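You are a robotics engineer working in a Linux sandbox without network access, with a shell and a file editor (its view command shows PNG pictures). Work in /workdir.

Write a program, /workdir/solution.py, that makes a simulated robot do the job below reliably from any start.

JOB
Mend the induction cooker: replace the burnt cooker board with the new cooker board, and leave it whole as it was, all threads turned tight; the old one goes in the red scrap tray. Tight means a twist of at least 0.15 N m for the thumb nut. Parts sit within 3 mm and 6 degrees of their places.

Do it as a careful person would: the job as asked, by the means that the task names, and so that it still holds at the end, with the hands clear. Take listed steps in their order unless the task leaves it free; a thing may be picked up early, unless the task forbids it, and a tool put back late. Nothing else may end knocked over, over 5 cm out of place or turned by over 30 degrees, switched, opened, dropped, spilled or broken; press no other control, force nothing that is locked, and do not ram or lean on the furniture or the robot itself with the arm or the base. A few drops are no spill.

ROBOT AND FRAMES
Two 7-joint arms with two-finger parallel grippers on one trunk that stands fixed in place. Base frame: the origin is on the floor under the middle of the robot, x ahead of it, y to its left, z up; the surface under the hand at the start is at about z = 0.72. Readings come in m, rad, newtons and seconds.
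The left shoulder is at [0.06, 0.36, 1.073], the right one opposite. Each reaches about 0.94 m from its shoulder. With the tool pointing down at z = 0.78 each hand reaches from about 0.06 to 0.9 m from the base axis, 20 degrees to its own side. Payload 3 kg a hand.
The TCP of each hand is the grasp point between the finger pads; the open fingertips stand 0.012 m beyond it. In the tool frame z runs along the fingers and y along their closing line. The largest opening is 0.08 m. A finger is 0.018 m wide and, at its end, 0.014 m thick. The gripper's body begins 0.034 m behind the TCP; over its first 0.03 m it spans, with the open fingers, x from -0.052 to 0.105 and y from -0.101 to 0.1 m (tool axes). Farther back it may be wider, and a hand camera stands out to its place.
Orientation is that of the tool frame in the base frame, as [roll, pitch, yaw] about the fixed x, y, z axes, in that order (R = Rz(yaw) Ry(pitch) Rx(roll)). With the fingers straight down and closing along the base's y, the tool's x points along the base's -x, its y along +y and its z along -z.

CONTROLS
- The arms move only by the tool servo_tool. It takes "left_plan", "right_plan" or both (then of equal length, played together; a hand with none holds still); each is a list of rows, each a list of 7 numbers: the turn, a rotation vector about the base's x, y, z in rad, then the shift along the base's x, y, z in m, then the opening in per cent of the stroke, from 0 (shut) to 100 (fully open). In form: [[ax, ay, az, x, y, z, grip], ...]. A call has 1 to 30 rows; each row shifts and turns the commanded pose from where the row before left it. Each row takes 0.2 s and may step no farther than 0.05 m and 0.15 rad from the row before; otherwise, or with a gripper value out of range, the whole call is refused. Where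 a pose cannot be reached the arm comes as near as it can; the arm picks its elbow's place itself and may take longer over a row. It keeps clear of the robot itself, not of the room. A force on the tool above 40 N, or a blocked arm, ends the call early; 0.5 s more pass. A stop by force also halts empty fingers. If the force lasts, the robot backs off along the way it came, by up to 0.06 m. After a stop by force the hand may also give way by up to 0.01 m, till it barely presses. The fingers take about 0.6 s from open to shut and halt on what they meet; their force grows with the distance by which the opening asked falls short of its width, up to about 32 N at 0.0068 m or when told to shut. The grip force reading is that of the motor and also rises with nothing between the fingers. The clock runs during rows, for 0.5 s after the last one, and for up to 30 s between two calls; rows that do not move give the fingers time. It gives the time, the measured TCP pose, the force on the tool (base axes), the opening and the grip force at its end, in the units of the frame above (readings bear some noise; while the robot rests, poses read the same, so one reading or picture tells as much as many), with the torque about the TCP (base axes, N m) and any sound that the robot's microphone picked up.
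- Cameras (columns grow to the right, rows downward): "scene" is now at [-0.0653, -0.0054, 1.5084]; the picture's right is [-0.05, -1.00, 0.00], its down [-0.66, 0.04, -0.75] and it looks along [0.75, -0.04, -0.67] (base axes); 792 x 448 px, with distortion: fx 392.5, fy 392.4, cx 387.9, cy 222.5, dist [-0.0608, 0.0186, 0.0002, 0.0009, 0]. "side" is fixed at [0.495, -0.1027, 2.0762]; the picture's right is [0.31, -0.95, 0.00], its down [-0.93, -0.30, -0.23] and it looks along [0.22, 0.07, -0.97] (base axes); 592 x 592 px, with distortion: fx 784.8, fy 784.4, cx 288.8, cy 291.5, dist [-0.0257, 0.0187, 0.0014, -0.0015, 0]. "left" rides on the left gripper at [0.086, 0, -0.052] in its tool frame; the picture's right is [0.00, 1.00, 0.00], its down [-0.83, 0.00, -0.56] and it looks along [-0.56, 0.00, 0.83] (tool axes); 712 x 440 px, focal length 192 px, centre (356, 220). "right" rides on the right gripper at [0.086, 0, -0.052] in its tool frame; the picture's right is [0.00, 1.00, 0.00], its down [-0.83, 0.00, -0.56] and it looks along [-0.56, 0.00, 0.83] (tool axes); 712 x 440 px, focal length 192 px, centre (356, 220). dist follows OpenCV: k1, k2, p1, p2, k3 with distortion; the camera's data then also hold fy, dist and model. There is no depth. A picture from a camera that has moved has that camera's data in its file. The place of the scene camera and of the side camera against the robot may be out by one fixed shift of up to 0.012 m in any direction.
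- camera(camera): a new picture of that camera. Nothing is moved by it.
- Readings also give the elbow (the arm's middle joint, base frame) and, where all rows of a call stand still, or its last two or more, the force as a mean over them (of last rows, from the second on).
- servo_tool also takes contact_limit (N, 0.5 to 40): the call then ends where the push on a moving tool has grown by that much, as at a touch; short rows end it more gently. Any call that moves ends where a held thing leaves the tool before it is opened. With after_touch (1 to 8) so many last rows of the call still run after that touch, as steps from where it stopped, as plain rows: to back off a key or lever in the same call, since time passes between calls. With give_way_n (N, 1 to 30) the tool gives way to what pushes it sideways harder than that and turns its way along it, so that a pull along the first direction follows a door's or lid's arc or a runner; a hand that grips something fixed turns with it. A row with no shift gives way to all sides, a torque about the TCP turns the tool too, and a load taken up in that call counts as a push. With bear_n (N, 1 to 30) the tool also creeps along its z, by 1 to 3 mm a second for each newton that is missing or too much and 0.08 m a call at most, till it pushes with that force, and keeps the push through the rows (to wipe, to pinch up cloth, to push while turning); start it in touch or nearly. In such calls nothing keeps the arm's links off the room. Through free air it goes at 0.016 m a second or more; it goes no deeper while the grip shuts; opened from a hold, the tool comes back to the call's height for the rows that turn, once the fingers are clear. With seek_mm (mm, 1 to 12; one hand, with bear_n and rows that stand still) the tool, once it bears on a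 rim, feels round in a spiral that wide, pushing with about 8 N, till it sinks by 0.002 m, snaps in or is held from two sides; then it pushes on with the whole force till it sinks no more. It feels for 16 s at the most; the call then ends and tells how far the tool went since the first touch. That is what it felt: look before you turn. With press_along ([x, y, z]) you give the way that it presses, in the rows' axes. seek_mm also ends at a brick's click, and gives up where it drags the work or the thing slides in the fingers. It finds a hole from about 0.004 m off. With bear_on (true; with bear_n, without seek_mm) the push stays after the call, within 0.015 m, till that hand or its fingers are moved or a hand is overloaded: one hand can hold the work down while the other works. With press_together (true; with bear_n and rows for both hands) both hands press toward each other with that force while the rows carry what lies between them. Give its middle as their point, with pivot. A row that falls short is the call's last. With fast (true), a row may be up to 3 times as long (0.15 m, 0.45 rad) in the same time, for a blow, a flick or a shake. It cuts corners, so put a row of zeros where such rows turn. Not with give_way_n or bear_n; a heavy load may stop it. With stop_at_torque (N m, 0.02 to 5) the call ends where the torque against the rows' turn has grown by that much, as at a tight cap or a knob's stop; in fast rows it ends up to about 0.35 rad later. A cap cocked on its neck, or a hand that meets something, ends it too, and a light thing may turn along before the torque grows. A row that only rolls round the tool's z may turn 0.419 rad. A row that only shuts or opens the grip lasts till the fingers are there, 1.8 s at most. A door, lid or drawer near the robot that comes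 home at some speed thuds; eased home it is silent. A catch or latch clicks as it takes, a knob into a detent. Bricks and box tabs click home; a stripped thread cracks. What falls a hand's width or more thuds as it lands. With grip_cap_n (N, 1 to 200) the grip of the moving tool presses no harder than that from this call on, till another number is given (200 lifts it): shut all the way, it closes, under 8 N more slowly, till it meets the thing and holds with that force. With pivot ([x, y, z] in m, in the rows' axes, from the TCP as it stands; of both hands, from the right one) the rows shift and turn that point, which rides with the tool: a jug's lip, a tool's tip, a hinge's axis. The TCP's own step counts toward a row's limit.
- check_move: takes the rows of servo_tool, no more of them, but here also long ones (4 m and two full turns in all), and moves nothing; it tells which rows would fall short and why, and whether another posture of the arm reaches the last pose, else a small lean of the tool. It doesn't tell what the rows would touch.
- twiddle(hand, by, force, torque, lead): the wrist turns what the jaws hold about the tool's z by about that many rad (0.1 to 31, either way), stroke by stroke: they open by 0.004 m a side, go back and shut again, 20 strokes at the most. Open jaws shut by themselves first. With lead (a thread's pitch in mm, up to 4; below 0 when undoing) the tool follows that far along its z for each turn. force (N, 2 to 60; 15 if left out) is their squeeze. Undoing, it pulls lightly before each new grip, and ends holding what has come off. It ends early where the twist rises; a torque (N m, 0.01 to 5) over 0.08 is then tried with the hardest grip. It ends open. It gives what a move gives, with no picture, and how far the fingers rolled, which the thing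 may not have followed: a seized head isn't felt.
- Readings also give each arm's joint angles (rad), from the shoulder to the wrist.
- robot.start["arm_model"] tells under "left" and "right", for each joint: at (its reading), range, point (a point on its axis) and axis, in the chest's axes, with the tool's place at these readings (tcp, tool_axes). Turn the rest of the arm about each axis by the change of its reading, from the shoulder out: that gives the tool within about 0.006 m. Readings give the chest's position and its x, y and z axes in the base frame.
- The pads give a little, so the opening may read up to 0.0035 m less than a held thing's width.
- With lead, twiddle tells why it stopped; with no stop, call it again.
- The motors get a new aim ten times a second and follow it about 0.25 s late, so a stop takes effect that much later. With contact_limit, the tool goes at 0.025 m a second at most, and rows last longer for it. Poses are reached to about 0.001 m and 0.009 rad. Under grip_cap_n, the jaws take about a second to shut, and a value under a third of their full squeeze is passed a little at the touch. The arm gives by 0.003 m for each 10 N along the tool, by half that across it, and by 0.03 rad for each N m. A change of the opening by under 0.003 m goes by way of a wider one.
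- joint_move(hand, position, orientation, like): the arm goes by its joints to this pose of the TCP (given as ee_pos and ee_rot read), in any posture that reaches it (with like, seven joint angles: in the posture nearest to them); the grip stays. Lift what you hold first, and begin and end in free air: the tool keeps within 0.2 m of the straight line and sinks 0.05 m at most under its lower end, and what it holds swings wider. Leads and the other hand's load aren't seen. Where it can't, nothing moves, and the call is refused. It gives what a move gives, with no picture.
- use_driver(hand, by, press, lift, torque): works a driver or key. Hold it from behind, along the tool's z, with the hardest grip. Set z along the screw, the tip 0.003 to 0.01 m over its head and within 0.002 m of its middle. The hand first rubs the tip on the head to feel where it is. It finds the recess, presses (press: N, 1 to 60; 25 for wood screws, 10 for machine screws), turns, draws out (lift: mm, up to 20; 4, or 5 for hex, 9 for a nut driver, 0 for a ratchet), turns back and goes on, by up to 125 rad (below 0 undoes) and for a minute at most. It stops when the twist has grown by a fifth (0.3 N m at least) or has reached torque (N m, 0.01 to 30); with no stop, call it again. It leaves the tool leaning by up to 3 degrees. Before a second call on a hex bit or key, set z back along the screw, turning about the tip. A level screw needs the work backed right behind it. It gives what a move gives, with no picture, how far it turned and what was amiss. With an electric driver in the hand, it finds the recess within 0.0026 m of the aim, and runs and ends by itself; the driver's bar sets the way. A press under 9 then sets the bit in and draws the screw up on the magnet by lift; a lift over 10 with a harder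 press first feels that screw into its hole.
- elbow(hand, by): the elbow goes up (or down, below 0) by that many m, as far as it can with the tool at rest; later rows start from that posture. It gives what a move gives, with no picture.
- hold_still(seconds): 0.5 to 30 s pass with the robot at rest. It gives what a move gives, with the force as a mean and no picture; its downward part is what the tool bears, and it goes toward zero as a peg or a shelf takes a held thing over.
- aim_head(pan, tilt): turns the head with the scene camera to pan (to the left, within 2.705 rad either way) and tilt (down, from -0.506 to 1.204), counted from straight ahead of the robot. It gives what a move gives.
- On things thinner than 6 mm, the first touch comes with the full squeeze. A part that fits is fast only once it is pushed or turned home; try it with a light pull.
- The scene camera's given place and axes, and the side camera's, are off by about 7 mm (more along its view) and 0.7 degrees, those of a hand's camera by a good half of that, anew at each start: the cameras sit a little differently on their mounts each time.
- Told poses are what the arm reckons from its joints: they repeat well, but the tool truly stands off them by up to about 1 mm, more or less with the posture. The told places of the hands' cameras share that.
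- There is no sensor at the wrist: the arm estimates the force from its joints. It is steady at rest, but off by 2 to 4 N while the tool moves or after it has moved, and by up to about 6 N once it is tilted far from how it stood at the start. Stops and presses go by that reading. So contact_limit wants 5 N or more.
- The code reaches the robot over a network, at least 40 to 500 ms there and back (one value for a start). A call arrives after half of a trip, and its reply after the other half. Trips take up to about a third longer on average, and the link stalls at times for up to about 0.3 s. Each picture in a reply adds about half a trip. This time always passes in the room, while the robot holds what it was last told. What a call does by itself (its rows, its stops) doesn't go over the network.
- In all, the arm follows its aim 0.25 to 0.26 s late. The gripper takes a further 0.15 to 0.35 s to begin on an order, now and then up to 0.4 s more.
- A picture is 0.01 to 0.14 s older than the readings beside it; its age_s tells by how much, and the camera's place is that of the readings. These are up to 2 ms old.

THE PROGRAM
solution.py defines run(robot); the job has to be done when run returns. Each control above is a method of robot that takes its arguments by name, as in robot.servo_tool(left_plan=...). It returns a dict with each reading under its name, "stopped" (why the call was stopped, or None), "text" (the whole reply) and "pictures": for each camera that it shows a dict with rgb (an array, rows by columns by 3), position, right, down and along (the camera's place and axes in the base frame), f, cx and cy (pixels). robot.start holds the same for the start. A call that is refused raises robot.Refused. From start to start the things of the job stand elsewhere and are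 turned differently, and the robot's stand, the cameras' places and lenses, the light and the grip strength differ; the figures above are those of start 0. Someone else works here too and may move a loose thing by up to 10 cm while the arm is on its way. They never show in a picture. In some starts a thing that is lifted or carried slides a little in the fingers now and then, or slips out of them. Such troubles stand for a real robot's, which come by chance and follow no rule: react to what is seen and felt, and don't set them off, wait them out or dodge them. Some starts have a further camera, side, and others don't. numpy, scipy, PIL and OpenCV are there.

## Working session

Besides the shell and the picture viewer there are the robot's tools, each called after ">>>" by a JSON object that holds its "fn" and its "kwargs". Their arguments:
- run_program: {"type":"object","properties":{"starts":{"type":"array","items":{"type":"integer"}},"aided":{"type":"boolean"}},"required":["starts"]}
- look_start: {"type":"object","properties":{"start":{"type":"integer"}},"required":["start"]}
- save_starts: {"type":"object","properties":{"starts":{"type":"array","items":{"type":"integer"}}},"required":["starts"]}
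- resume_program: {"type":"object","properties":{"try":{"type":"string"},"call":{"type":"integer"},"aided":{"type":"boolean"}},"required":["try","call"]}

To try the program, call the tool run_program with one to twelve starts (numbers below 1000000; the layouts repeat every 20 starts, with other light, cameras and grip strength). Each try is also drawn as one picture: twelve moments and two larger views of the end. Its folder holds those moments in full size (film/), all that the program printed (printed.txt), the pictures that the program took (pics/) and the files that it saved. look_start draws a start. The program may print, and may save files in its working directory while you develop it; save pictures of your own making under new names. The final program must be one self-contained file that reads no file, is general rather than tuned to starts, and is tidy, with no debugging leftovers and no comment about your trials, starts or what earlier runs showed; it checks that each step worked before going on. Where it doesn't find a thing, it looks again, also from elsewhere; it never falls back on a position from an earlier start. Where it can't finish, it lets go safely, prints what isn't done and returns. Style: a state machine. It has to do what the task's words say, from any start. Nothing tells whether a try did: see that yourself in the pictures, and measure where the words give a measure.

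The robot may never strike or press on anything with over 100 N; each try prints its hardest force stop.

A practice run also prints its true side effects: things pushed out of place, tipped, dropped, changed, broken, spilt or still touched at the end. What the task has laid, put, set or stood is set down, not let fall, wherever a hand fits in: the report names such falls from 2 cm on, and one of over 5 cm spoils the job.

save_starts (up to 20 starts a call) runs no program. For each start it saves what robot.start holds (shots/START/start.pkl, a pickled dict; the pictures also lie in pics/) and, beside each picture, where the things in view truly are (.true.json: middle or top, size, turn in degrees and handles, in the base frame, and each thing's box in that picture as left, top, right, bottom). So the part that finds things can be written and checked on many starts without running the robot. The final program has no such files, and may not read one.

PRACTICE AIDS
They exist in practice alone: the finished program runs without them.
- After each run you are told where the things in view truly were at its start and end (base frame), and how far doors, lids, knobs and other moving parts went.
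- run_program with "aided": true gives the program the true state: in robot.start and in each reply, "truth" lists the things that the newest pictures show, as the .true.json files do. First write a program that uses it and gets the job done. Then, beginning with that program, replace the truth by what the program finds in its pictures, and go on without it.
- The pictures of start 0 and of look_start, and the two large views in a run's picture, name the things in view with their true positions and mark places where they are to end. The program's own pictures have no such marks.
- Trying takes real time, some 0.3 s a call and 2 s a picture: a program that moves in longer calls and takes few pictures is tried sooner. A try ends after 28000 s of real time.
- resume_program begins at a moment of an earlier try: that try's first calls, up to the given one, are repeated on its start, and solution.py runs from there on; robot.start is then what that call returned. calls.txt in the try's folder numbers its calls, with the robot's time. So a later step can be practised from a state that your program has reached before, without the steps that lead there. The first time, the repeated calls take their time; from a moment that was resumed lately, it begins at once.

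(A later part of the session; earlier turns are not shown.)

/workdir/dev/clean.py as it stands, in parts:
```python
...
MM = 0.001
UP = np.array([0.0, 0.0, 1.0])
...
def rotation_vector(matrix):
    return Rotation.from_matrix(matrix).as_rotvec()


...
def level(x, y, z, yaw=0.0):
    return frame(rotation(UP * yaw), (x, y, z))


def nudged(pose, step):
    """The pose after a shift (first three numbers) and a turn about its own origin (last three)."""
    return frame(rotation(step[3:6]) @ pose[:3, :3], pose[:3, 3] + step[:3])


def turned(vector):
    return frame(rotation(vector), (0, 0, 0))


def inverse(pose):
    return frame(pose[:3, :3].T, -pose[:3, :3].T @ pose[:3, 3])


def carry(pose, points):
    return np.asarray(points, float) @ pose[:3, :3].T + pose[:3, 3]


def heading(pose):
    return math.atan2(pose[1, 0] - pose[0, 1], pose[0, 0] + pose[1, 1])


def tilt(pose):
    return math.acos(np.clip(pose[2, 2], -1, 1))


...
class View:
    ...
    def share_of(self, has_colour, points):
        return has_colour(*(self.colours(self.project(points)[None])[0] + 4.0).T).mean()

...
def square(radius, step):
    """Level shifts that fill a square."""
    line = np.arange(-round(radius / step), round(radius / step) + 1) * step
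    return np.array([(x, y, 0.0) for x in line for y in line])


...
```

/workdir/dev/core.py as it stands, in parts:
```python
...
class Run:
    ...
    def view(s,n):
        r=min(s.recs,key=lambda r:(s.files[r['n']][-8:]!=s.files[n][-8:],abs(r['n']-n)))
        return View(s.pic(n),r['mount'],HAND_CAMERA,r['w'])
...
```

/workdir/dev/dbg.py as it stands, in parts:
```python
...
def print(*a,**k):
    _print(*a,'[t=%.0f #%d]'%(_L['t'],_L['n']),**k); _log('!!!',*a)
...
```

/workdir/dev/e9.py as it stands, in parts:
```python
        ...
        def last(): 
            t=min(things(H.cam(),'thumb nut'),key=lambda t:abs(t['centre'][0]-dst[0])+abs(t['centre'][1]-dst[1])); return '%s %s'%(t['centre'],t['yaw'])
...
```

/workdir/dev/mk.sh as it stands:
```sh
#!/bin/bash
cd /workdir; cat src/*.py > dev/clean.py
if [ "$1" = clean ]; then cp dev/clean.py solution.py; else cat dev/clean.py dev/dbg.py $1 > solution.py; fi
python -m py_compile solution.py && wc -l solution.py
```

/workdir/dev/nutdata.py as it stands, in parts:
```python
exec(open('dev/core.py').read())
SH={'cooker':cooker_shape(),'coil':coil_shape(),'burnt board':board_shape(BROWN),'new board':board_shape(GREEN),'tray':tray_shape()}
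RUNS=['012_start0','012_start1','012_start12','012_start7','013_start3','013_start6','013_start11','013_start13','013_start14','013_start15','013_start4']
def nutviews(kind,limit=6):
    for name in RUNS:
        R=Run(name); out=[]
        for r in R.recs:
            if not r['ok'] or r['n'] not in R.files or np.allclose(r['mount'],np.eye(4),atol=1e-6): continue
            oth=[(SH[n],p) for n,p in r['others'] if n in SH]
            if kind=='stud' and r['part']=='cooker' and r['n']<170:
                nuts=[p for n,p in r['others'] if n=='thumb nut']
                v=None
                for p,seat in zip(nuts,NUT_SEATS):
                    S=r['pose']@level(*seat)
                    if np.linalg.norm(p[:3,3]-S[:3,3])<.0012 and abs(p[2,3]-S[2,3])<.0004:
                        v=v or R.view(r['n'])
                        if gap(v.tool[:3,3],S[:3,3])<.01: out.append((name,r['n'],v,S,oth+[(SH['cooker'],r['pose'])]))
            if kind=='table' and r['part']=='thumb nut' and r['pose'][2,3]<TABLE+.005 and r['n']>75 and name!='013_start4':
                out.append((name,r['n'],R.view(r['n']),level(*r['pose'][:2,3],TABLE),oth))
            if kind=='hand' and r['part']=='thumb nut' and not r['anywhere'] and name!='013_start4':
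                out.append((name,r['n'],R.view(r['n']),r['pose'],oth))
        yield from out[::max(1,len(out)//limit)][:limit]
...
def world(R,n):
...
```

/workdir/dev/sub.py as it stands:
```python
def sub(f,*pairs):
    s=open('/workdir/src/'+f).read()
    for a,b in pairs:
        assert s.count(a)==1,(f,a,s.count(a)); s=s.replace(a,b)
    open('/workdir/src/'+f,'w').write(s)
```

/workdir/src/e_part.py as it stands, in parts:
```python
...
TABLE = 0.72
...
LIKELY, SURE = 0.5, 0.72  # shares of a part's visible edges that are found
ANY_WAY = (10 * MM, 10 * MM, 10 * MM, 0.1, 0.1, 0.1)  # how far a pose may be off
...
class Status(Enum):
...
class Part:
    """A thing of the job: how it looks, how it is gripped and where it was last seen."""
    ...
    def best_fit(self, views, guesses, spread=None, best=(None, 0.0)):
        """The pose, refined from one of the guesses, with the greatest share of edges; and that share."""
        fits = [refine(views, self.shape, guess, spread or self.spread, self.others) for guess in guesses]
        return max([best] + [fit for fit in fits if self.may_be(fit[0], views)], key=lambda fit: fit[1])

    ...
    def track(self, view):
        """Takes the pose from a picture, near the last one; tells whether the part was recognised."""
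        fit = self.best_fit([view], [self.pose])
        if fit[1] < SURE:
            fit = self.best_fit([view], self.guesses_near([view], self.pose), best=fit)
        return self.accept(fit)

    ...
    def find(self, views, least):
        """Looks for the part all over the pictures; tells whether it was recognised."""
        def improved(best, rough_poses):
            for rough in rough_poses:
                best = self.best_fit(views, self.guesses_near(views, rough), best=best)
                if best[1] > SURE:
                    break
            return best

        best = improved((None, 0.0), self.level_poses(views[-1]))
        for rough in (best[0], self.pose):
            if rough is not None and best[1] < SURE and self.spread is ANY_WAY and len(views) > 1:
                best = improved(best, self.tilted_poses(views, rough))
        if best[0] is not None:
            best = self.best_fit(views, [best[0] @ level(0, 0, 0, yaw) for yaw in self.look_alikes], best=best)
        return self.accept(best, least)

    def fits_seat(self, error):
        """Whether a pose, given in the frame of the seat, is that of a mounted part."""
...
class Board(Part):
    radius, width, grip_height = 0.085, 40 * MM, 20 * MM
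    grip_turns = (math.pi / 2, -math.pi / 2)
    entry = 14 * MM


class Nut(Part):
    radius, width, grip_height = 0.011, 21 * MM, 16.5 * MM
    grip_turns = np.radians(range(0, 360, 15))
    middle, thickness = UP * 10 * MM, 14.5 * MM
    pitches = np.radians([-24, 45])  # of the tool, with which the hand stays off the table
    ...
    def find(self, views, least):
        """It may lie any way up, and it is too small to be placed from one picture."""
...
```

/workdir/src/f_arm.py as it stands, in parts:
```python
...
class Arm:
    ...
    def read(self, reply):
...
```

```bash
cd /workdir; cat > dev/t.py <<'E'
exec(open('dev/nutdata.py').read())
import time
rng=np.random.default_rng(int(sys.argv[1]))
acc=Part.accept
def accept(s,fit,least=LIKELY): s.last=fit; return acc(s,fit,least)
Part.accept=accept
def err(a,b): e=inverse(a)@b; return 'e%.1fmm %.1fdeg'%(np.linalg.norm(e[:3,3])*1e3,np.degrees(np.linalg.norm(rotation_vector(e[:3,:3]))))
for name in RUNS[:10][int(sys.argv[1])::2]:
    R=Run(name); out=[]
    for k in ('tray','new board','burnt board','coil','cooker'):
        rs=[r for r in R.recs if r['part']==k and r['ok'] and r['anywhere'] and r['n']>16 and r['n'] in R.files]
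        if not rs: continue
        r=rs[0] if k!='cooker' else rs[len(rs)*2//3]; P,nuts=world(R,r['n'])
        for q,p in r['others']:
            if q in P: P[q].pose=p; P[q].status=Status.LOOSE
        p=P[k]; p.status=Status.LOST; p.pose=None if k!='cooker' else nudged(r['pose'],(.06,-.07,0,0,0,.4)); v=R.view(r['n']); t=time.time(); ok=p.find([v],SURE)
        out.append('%s %.2f %s %.0fs'%(k[:5],p.last[1],err(p.last[0],r['pose']) if p.last[0] is not None else '-',time.time()-t))
        if k in ('new board','burnt board','coil') and len(rs)>1:
            a=rng.uniform(0,6.3); m=rng.uniform(.25,.55); W=nudged(r['pose'],(0,0,TABLE+.03-r['pose'][2,3],m*math.cos(a),m*math.sin(a),0))@inverse(r['pose'])
            vs=[R.view(x['n']) for x in rs[:2]][::-1]
            for v in vs: v.pose=W@v.pose
            for q in p.parts:
                if q.pose is not None and q is not p: q.pose=W@q.pose
            p.pose=level(*(r['pose'][:3,3]+(.02,.02,.05)),heading(r['pose'])+.1); t=time.time(); ok=p.find(vs,LIKELY)
            out.append('[t%.0f %.2f %s %.0fs]'%(math.degrees(m),p.last[1],err(p.last[0],W@r['pose']) if p.last[0] is not None else '-',time.time()-t))
    print(name,' '.join(out),flush=True)
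E
export OMP_NUM_THREADS=1; python dev/t.py 0 > /tmp/o0 & python dev/t.py 1 > /tmp/o1; wait; cat /tmp/o0 /tmp/o1
```

```text
012_start0 tray 1.00 e0.4mm 0.1deg 0s new b 0.92 e0.0mm 0.0deg 1s [t19 0.87 e1.1mm 0.4deg 16s] burnt 0.77 e0.0mm 0.0deg 1s [t15 0.75 e0.2mm 0.4deg 30s] coil 0.77 e0.1mm 0.2deg 4s [t30 0.76 e0.3mm 0.4deg 28s] cooke 0.91 e0.0mm 0.0deg 4s
012_start12 tray 0.97 e0.4mm 0.0deg 1s new b 0.97 e0.1mm 0.1deg 1s [t27 0.91 e0.6mm 0.2deg 18s] burnt 0.47 e327.8mm 60.0deg 3s [t30 0.70 e0.1mm 0.4deg 33s] coil 0.80 e0.1mm 0.2deg 3s [t14 0.79 e0.2mm 0.2deg 39s] cooke 0.97 e0.0mm 0.0deg 4s
013_start3 tray 1.00 e0.3mm 0.1deg 1s new b 0.94 e0.0mm 0.0deg 1s [t15 0.93 e0.4mm 0.1deg 35s] burnt 0.72 e220.9mm 165.1deg 2s [t17 0.74 e0.2mm 0.2deg 28s] coil 0.80 e0.0mm 0.2deg 4s [t24 0.78 e0.3mm 0.2deg 23s] cooke 0.94 e0.0mm 0.0deg 4s
013_start11 tray 1.00 e0.2mm 0.0deg 1s new b 0.98 e0.0mm 0.0deg 1s [t22 0.92 e1.0mm 0.2deg 20s] burnt 0.72 e267.4mm 128.2deg 2s [t16 0.73 e0.4mm 0.2deg 37s] coil 0.78 e0.0mm 0.1deg 3s [t25 0.78 e0.2mm 0.2deg 41s] cooke 0.93 e0.0mm 0.0deg 3s
013_start14 tray 0.82 e0.3mm 0.0deg 1s new b 0.95 e0.2mm 0.1deg 1s [t21 0.91 e1.0mm 0.1deg 21s] burnt 0.79 e0.0mm 0.0deg 1s [t31 0.72 e0.3mm 0.4deg 35s] coil 0.81 e0.1mm 0.2deg 3s [t26 0.80 e0.4mm 0.2deg 26s] cooke 0.94 e0.0mm 0.0deg 3s
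012_start1 tray 0.93 e0.2mm 0.0deg 1s new b 0.94 e0.0mm 0.1deg 1s [t31 0.85 e1.1mm 0.3deg 17s] burnt 0.47 e321.2mm 174.1deg 3s [t31 0.75 e0.4mm 0.4deg 20s] coil 0.79 e0.0mm 0.1deg 3s [t22 0.77 e0.1mm 0.2deg 38s] cooke 0.96 e0.0mm 0.0deg 3s
012_start7 tray 1.00 e0.0mm 0.0deg 1s new b 0.89 e0.1mm 0.1deg 1s [t21 0.84 e2.0mm 0.6deg 19s] burnt 0.78 e265.5mm 2.1deg 6s [t15 0.69 e0.7mm 0.1deg 33s] coil 0.79 e0.0mm 0.0deg 5s [t24 0.79 e0.2mm 0.1deg 42s] cooke 0.96 e0.0mm 0.0deg 4s
013_start6 tray 0.80 e0.1mm 0.0deg 1s new b 0.73 e3.0mm 8.1deg 1s [t28 0.91 e0.8mm 0.4deg 20s] burnt 0.39 e32.9mm 180.0deg 2s [t22 0.72 e0.3mm 0.2deg 32s] coil 0.76 e0.0mm 0.1deg 3s [t21 0.77 e0.2mm 0.2deg 23s] cooke 0.98 e0.0mm 0.0deg 3s
013_start13 tray 1.00 e0.5mm 0.1deg 1s new b 0.85 e0.0mm 0.1deg 1s [t19 0.90 e0.5mm 0.0deg 22s] burnt 0.74 e0.0mm 0.0deg 1s [t19 0.70 e0.7mm 0.2deg 39s] coil 0.79 e0.0mm 0.1deg 3s [t31 0.77 e0.2mm 0.2deg 30s] cooke 0.94 e0.0mm 0.0deg 5s
013_start15 tray 0.93 e5.2mm 0.0deg 1s new b 0.93 e0.1mm 0.1deg 1s [t27 0.92 e0.6mm 0.6deg 37s] burnt 0.41 e34.8mm 179.9deg 2s [t19 0.73 e0.2mm 0.3deg 24s] coil 0.79 e0.1mm 0.2deg 3s [t31 0.73 e0.6mm 0.2deg 23s] cooke 0.99 e0.0mm 0.0deg 4s
```

```bash
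cd /workdir; python - <<'E'
exec(open('/workdir/dev/sub.py').read())
sub('e_part.py',
('''        if best[0] is not None:
            best = self.best_fit(views, [best[0] @ level(0, 0, 0, yaw) for yaw in self.look_alikes], best=best)
''','''        if best[0] is not None:
            leans = square(0.1, 0.1) if self.spread is ANY_WAY else ()
            best = self.best_fit(views, [best[0] @ turned(lean) for lean in leans], best=best)
            best = self.best_fit(views, [best[0] @ turned(UP * yaw) for yaw in self.look_alikes], best=best)
'''),
('''        fit = self.best_fit([view], [self.pose])
''','''        fit = self.best_fit([view], [self.pose] + [level(*self.place, heading(self.pose))] * (0.02 < tilt(self.pose) < 0.2))
'''),
('''    entry = 14 * MM
''','''    entry = 14 * MM

    def may_be(self, pose, views):
        """The two boards are told apart by their colour."""
        green = max(view.share_of(is_green, carry(pose, square(45 * MM, 9 * MM))) for view in views) > 0.1
        return green == (self.has_colour is is_green) and super().may_be(pose, views)
'''))
E
cat > dev/t.py <<'E'
exec(open('dev/nutdata.py').read())
G={'new board':[],'burnt board':[]}
for name in RUNS:
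    R=Run(name)
    for r in R.recs:
        if r['part'] in G and r['ok'] and r['n'] in R.files: G[r['part']].append(R.view(r['n']).share_of(is_green,carry(r['pose'],square(45*MM,9*MM))))
for k in G: print(k,len(G[k]),np.percentile(G[k],[0,5,50,95,100]).round(2))
E
python dev/t.py; dev/mk.sh
```

```text
new board 112 [0.21 0.23 0.38 0.57 0.61]
burnt board 66 [0.   0.   0.   0.   0.01]
1599 solution.py
```

>>> {"fn": "run_program", "kwargs": {"starts": [3,4,13,14,2,5], "aided": true}}

```text
start 3: the program ran to its end; ended at 782 s after 443 calls; force stops 0; side effects: none; picture: runs/014_start3/film.png
truly, at the start (base frame, m): new cooker board middle [0.741, -0.214, 0.744], turned 75.0 degrees; heating coil middle [0.757, 0.01, 0.769], turned -90.0 degrees; thumb nut middle [0.808, -0.069, 0.772], turned -90.0 degrees; thumb nut middle [0.808, 0.089, 0.772], turned -90.0 degrees; thumb nut middle [0.663, 0.01, 0.772], turned -90.0 degrees; burnt cooker board middle [0.815, 0.01, 0.744], turned -90.0 degrees; scrap top [0.779, 0.312, 0.724], turned -84.0 degrees; spare board pad middle [0.798, -0.228, 0.725], turned -72.0 degrees; opened induction cooker middle [0.745, 0.01, 0.745], turned -90.0 degrees; red scrap tray middle [0.779, 0.312, 0.731], turned -84.0 degrees
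truly, at the end (base frame, m): new cooker board middle [0.741, -0.214, 0.744], turned 75.0 degrees; heating coil middle [0.636, -0.389, 0.73], turned -90.0 degrees; thumb nut middle [0.63, -0.2, 0.727], turned -142.0 degrees; thumb nut middle [0.647, 0.218, 0.727], turned -31.0 degrees; thumb nut middle [0.62, -0.26, 0.727], turned -144.0 degrees; burnt cooker board middle [0.779, 0.31, 0.738], turned -84.0 degrees; scrap top [0.779, 0.312, 0.724], turned -84.0 degrees; red scrap tray middle [0.779, 0.312, 0.731], turned -84.0 degrees; spare board pad middle [0.798, -0.228, 0.725], turned -72.0 degrees
While trying to lift out the coil: there is no room to lay the coil down [t=423 #225]
While trying to lift out the coil: there is no room to lay the coil down [t=423 #226]
While trying to lift out the coil: there is no room to lay the coil down [t=423 #227]
While trying to put the new board in its seat: there is no room to lay the new board down [t=502 #278]
While trying to put the new board in its seat: there is no room to lay the new board down [t=509 #284]
While trying to put the new board in its seat: there is no room to lay the new board down [t=516 #290]
While trying to put the new board in its seat: there is no room to lay the new board down [t=523 #296]
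While trying to put the new board in its seat: there is no room to lay the new board down [t=531 #302]
While trying to put the new board in its seat: there is no room to lay the new board down [t=538 #308]
While trying to put the new board in its seat: there is no room to lay the new board down [t=545 #314]
While trying to put the new board in its seat: there is no room to lay the new board down [t=552 #320]
While trying to draw the cooker within reach: the hand met something on its way down [t=690 #394]
While trying to draw the cooker within reach: the hand met something on its way down [t=737 #420]
Not done: draw the cooker within reach; put the new board in its seat; put the coil in its seat; set the left thumb nut on its thread; turn the left thumb nut tight; set the front thumb nut on its thread; turn the front thumb nut tight; set the right thumb nut on its thread; turn the right thumb nut tight [t=782 #443]

start 4: the program ran to its end; ended at 1497 s after 663 calls; force stops 0; side effects: none; picture: runs/014_start4/film.png
truly, at the start (base frame, m): new cooker board middle [0.816, -0.296, 0.744], turned 33.0 degrees; heating coil middle [0.757, 0.01, 0.769], turned -90.0 degrees; thumb nut middle [0.808, -0.069, 0.772], turned -90.0 degrees; thumb nut middle [0.808, 0.089, 0.772], turned -90.0 degrees; thumb nut middle [0.663, 0.01, 0.772], turned -90.0 degrees; burnt cooker board middle [0.815, 0.01, 0.744], turned -90.0 degrees; scrap top [0.803, 0.277, 0.724], turned -101.0 degrees; spare board pad middle [0.789, -0.257, 0.725], turned -108.0 degrees; red scrap tray middle [0.803, 0.277, 0.731], turned -101.0 degrees; opened induction cooker middle [0.745, 0.01, 0.745], turned -90.0 degrees
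truly, at the end (base frame, m): new cooker board middle [0.813, 0.005, 0.744], turned -91.0 degrees; heating coil middle [0.756, 0.006, 0.769], turned -91.0 degrees; thumb nut middle [0.805, -0.074, 0.772], turned -5.0 degrees; thumb nut middle [0.807, 0.084, 0.772], turned -9.0 degrees; thumb nut middle [0.661, 0.007, 0.772], turned 0.0 degrees; burnt cooker board middle [0.801, 0.275, 0.738], turned -101.0 degrees; scrap top [0.803, 0.277, 0.724], turned -101.0 degrees; spare board pad middle [0.789, -0.257, 0.725], turned -108.0 degrees; red scrap tray middle [0.803, 0.277, 0.731], turned -101.0 degrees
While trying to lift out the coil: stopped in row 8 (left hand): the held thing left the tool [t=538 #226]
While trying to set the left thumb nut on its thread: the left thumb nut does not lie in the fingers as it should [t=839 #364]
The cooker is mended. [t=1496 #663]

start 13: the program ran to its end; ended at 1230 s after 641 calls; force stops 0; side effects: none; picture: runs/014_start13/film.png
truly, at the start (base frame, m): new cooker board middle [0.741, -0.287, 0.744], turned 51.0 degrees; heating coil middle [0.757, 0.01, 0.769], turned -90.0 degrees; thumb nut middle [0.808, -0.069, 0.772], turned -90.0 degrees; thumb nut middle [0.808, 0.089, 0.772], turned -90.0 degrees; thumb nut middle [0.663, 0.01, 0.772], turned -90.0 degrees; burnt cooker board middle [0.815, 0.01, 0.744], turned -90.0 degrees; scrap top [0.777, 0.264, 0.724], turned -97.0 degrees; spare board pad middle [0.801, -0.244, 0.725], turned -87.0 degrees; opened induction cooker middle [0.745, 0.01, 0.745], turned -90.0 degrees
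truly, at the end (base frame, m): new cooker board middle [0.812, 0.008, 0.744], turned -90.0 degrees; heating coil middle [0.755, 0.008, 0.769], turned -90.0 degrees; thumb nut middle [0.805, -0.071, 0.772], turned -12.0 degrees; thumb nut middle [0.805, 0.087, 0.772], turned 7.0 degrees; thumb nut middle [0.66, 0.007, 0.772], turned 3.0 degrees; burnt cooker board middle [0.774, 0.263, 0.738], turned -97.0 degrees; scrap top [0.777, 0.264, 0.724], turned -97.0 degrees; red scrap tray middle [0.777, 0.264, 0.731], turned -97.0 degrees; spare board pad middle [0.801, -0.244, 0.725], turned -87.0 degrees
While trying to set the right thumb nut on its thread: the right thumb nut does not lie in the fingers as it should [t=1007 #525]
While trying to set the right thumb nut on its thread: the right thumb nut is not where it was [t=1038 #542]
The cooker is mended. [t=1230 #641]

start 14: the program ran to its end; ended at 1203 s after 621 calls; force stops 1, the hardest at 40 N; side effects: none; picture: runs/014_start14/film.png
truly, at the start (base frame, m): new cooker board middle [0.841, -0.205, 0.744], turned -178.0 degrees; heating coil middle [0.757, 0.01, 0.769], turned -90.0 degrees; thumb nut middle [0.808, -0.069, 0.772], turned -90.0 degrees; thumb nut middle [0.808, 0.089, 0.772], turned -90.0 degrees; thumb nut middle [0.663, 0.01, 0.772], turned -90.0 degrees; burnt cooker board middle [0.815, 0.01, 0.744], turned -90.0 degrees; scrap top [0.842, 0.311, 0.724], turned -60.0 degrees; red scrap tray middle [0.842, 0.311, 0.731], turned -60.0 degrees; spare board pad middle [0.777, -0.226, 0.725], turned -101.0 degrees; opened induction cooker middle [0.745, 0.01, 0.745], turned -90.0 degrees
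truly, at the end (base frame, m): new cooker board middle [0.81, 0.007, 0.744], turned -91.0 degrees; heating coil middle [0.753, 0.007, 0.769], turned -91.0 degrees; thumb nut middle [0.803, -0.072, 0.772], turned 11.0 degrees; thumb nut middle [0.805, 0.086, 0.772], turned -6.0 degrees; thumb nut middle [0.659, 0.008, 0.772], turned -1.0 degrees; burnt cooker board middle [0.842, 0.311, 0.738], turned -60.0 degrees; scrap top [0.842, 0.311, 0.724], turned -60.0 degrees; spare board pad middle [0.777, -0.226, 0.725], turned -101.0 degrees; red scrap tray middle [0.842, 0.311, 0.731], turned -60.0 degrees
While trying to unscrew the left thumb nut: stopped in row 8 (left hand): the held thing left the tool [t=449 #204]
While trying to unscrew the left thumb nut: stopped in row 5 (left hand): the force on the tool passed its limit at 40 N (the readings are from after the stop) [t=481 #222]
While trying to put the coil in its seat: the coil is not where it was [t=664 #328]
The cooker is mended. [t=1203 #621]

start 2: the program ran to its end; ended at 1229 s after 645 calls; force stops 0; side effects: none; picture: runs/014_start2/film.png
truly, at the start (base frame, m): new cooker board middle [0.727, -0.207, 0.744], turned 62.0 degrees; heating coil middle [0.757, 0.01, 0.769], turned -90.0 degrees; thumb nut middle [0.808, -0.069, 0.772], turned -90.0 degrees; thumb nut middle [0.808, 0.089, 0.772], turned -90.0 degrees; thumb nut middle [0.663, 0.01, 0.772], turned -90.0 degrees; burnt cooker board middle [0.815, 0.01, 0.744], turned -90.0 degrees; scrap top [0.832, 0.306, 0.724], turned -113.0 degrees; spare board pad middle [0.783, -0.253, 0.725], turned -92.0 degrees; opened induction cooker middle [0.745, 0.01, 0.745], turned -90.0 degrees
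truly, at the end (base frame, m): new cooker board middle [0.811, 0.012, 0.744], turned -89.0 degrees; heating coil middle [0.754, 0.01, 0.769], turned -89.0 degrees; thumb nut middle [0.806, -0.068, 0.772], turned 1.0 degrees; thumb nut middle [0.803, 0.09, 0.772], turned -3.0 degrees; thumb nut middle [0.659, 0.009, 0.772], turned -3.0 degrees; burnt cooker board middle [0.832, 0.307, 0.738], turned 67.0 degrees; scrap top [0.832, 0.306, 0.724], turned -113.0 degrees; spare board pad middle [0.783, -0.253, 0.725], turned -92.0 degrees; red scrap tray middle [0.832, 0.306, 0.731], turned -113.0 degrees
The cooker is mended. [t=1229 #645]

start 5: the program ran to its end; ended at 1212 s after 721 calls; force stops 0; side effects: none; picture: runs/014_start5/film.png
truly, at the start (base frame, m): new cooker board middle [0.827, -0.288, 0.744], turned 67.0 degrees; heating coil middle [0.757, 0.01, 0.769], turned -90.0 degrees; thumb nut middle [0.808, -0.069, 0.772], turned -90.0 degrees; thumb nut middle [0.808, 0.089, 0.772], turned -90.0 degrees; thumb nut middle [0.663, 0.01, 0.772], turned -90.0 degrees; burnt cooker board middle [0.815, 0.01, 0.744], turned -90.0 degrees; scrap top [0.822, 0.246, 0.724], turned -89.0 degrees; spare board pad middle [0.862, -0.239, 0.725], turned -102.0 degrees
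truly, at the end (base frame, m): new cooker board middle [0.808, 0.014, 0.744], turned -89.0 degrees; heating coil middle [0.751, 0.013, 0.769], turned -89.0 degrees; thumb nut middle [0.803, -0.065, 0.772], turned 7.0 degrees; thumb nut middle [0.801, 0.092, 0.772], turned 9.0 degrees; thumb nut middle [0.657, 0.011, 0.772], turned 4.0 degrees; burnt cooker board middle [0.821, 0.245, 0.738], turned -90.0 degrees; scrap top [0.822, 0.246, 0.724], turned -89.0 degrees; red scrap tray middle [0.822, 0.246, 0.731], turned -89.0 degrees; spare board pad middle [0.862, -0.239, 0.725], turned -102.0 degrees
While trying to turn the left thumb nut tight: the left thumb nut does not get tight [t=778 #450]
While trying to set the right thumb nut on its thread: the right thumb nut does not lie in the fingers as it should [t=999 #593]
The cooker is mended. [t=1212 #721]
```

```bash
cd /workdir && wc -l src/* && cat dev/mk.sh && cat dev/dbg.py && ls runs | tail -20
```

```text
   85 src/a_geometry.py
   93 src/b_shape.py
  123 src/c_parts.py
  176 src/d_vision.py
  275 src/e_part.py
  182 src/f_arm.py
  597 src/g_job.py
 1531 total
#!/bin/bash
cd /workdir; cat src/*.py > dev/clean.py
if [ "$1" = clean ]; then cp dev/clean.py solution.py; else cat dev/clean.py dev/dbg.py $1 > solution.py; fi
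python -m py_compile solution.py && wc -l solution.py


# ===== dev instrumentation =====
import pickle as _pk, time as _tm
_L={'t':0,'n':0,'truth':[],'views':[],'pic':None,'depth':0}
def _ps(P): return 'None' if P is None else '(%.1f %.1f %.1f y%.1f t%.1f)'%(*(P[:3,3]*1e3),math.degrees(heading(P)),math.degrees(tilt(P)))
_LOG=open('dbg.txt','w')
def _log(*a): _print('%6.1f #%d'%(_L['t'],_L['n']),*a,file=_LOG,flush=True)
class _R:
    def __init__(s,r): s.r=r; s.start=r.start; s.Refused=r.Refused
    def __getattr__(s,k):
        def f(**kw):
            r=getattr(s.r,k)(**kw); _L['n']+=1
            if 't' in r: _L['t']=r['t']
            if k=='camera': _L['truth']=r.get('truth',[]); _L['pic']=_L['n']
            else:
                h='left' if 'left_plan' in kw else 'right'
                ex=[l for l in r['text'].split('\n') if l and not l.startswith(('left','right','chest','head','t:','stops so far'))]
                _log('   .',h[0],len(kw.get(h+'_plan',[])),[round(x*1e3,1) for x in r[h+'_ee_pos']],'F',r[h+'_force'],'Tz',r[h+'_ft_torque'][2],'w',r[h+'_gripper_width'],*[e[:150] for e in ex])
            return r
        return f
_TN={'cooker':'opened induction cooker','tray':'red scrap tray','coil':'heating coil','burnt board':'burnt cooker board','new board':'new cooker board'}
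def _truth(part):
    c=[t for t in _L['truth'] if t['name']==_TN.get(part.name,'thumb nut')]
    if not c or part.pose is None: return ''
    t=min(c,key=lambda t:gap(t['centre'],part.place)); return 'true(%d %d %d y%d t%d)'%(t['centre'][0]*1e3+.5,math.floor(t['centre'][1]*1e3+.5),t['foot_top_z'][0]*1e3+.5,(t['yaw']+270)%360-180,t['tilt'])
_look=Arm.look
def _lk(self):
    v=_look(self); v.n=_L['pic']; return v
Arm.look=_lk
_bf=Part.best_fit
def _b(self,views,*a,**k):
    _L['vs']=views; return _bf(self,views,*a,**k)
Part.best_fit=_b
_acc=Part.accept
def _a(self,fit,least=LIKELY):
    g=self.pose; ok=_acc(self,fit,least); vs=_L.get('vs',[])
    _log('  see',self.name,ok,_ps(fit[0]),'%.2f/%.2f'%(fit[1],least),[v.n for v in vs],_truth(self))
    if vs: _L['views'].append(dict(n=vs[-1].n,ns=[v.n for v in vs],part=self.name,mount=inverse(vs[-1].told)@vs[-1].pose,w=vs[-1].opening,guess=g,pose=fit[0],ok=ok,share=fit[1],others=[(p.name,p.pose) for p in self.neighbours]))
    _L['vs']=[]
    return ok
Part.accept=_a
def _fmt(r):
    if isinstance(r,np.ndarray) and r.shape==(4,4): return _ps(r)
    if isinstance(r,tuple): return ' '.join(_fmt(x) for x in r)
    if isinstance(r,(float,np.floating)): return '%.4f'%r
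    return getattr(r,'name',None) or str(r)
def _wrap(cls,name):
    f=getattr(cls,name)
    def g(self,*a,**k):
        if name!='next_step': _log('>',name,*[x.name for x in a if hasattr(x,'name')])
        r=f(self,*a,**k)
        if name=='next_step': _log('=====',_fmt(r),'|',' '.join(p.status.name[:3] for p in self.parts),'drawn %.0f'%(self.drawn*1e3)); _pk.dump(_L['views'],open('views.pkl','wb'))
        elif r is not None and not isinstance(r,View): _log('<',name,_fmt(r))
        if name=='calibrate': M=a[0].mount; _log('  mount',(M[:3,3]*1e3).round(1),(rotation_vector(M[:3,:3])*1e3).round(1))
        return r
    setattr(cls,name,g)
for _n in 'next_step locate calibrate free_spot grip_for pick line_up rest_height set_down insert centre_on let_go slide_cooker lay_down'.split(): _wrap(Job,_n)
for _n in 'comes_free felt_twist'.split(): _wrap(Arm,_n)
_print=print
def print(*a,**k):
    _print(*a,'[t=%.0f #%d]'%(_L['t'],_L['n']),**k); _log('!!!',*a)
_HOOKS=[]
def run(robot):
    j=Job(_R(robot))
    for h in _HOOKS: h(j)
    try: j.run()
    finally: _pk.dump(_L['views'],open('views.pkl','wb'))
012_start12
012_start7
013_start10
013_start11
013_start13
013_start14
013_start15
013_start2
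013_start3
013_start4
013_start5
013_start6
013_start8
013_start9
014_start13
014_start14
014_start2
014_start3
014_start4
014_start5
```

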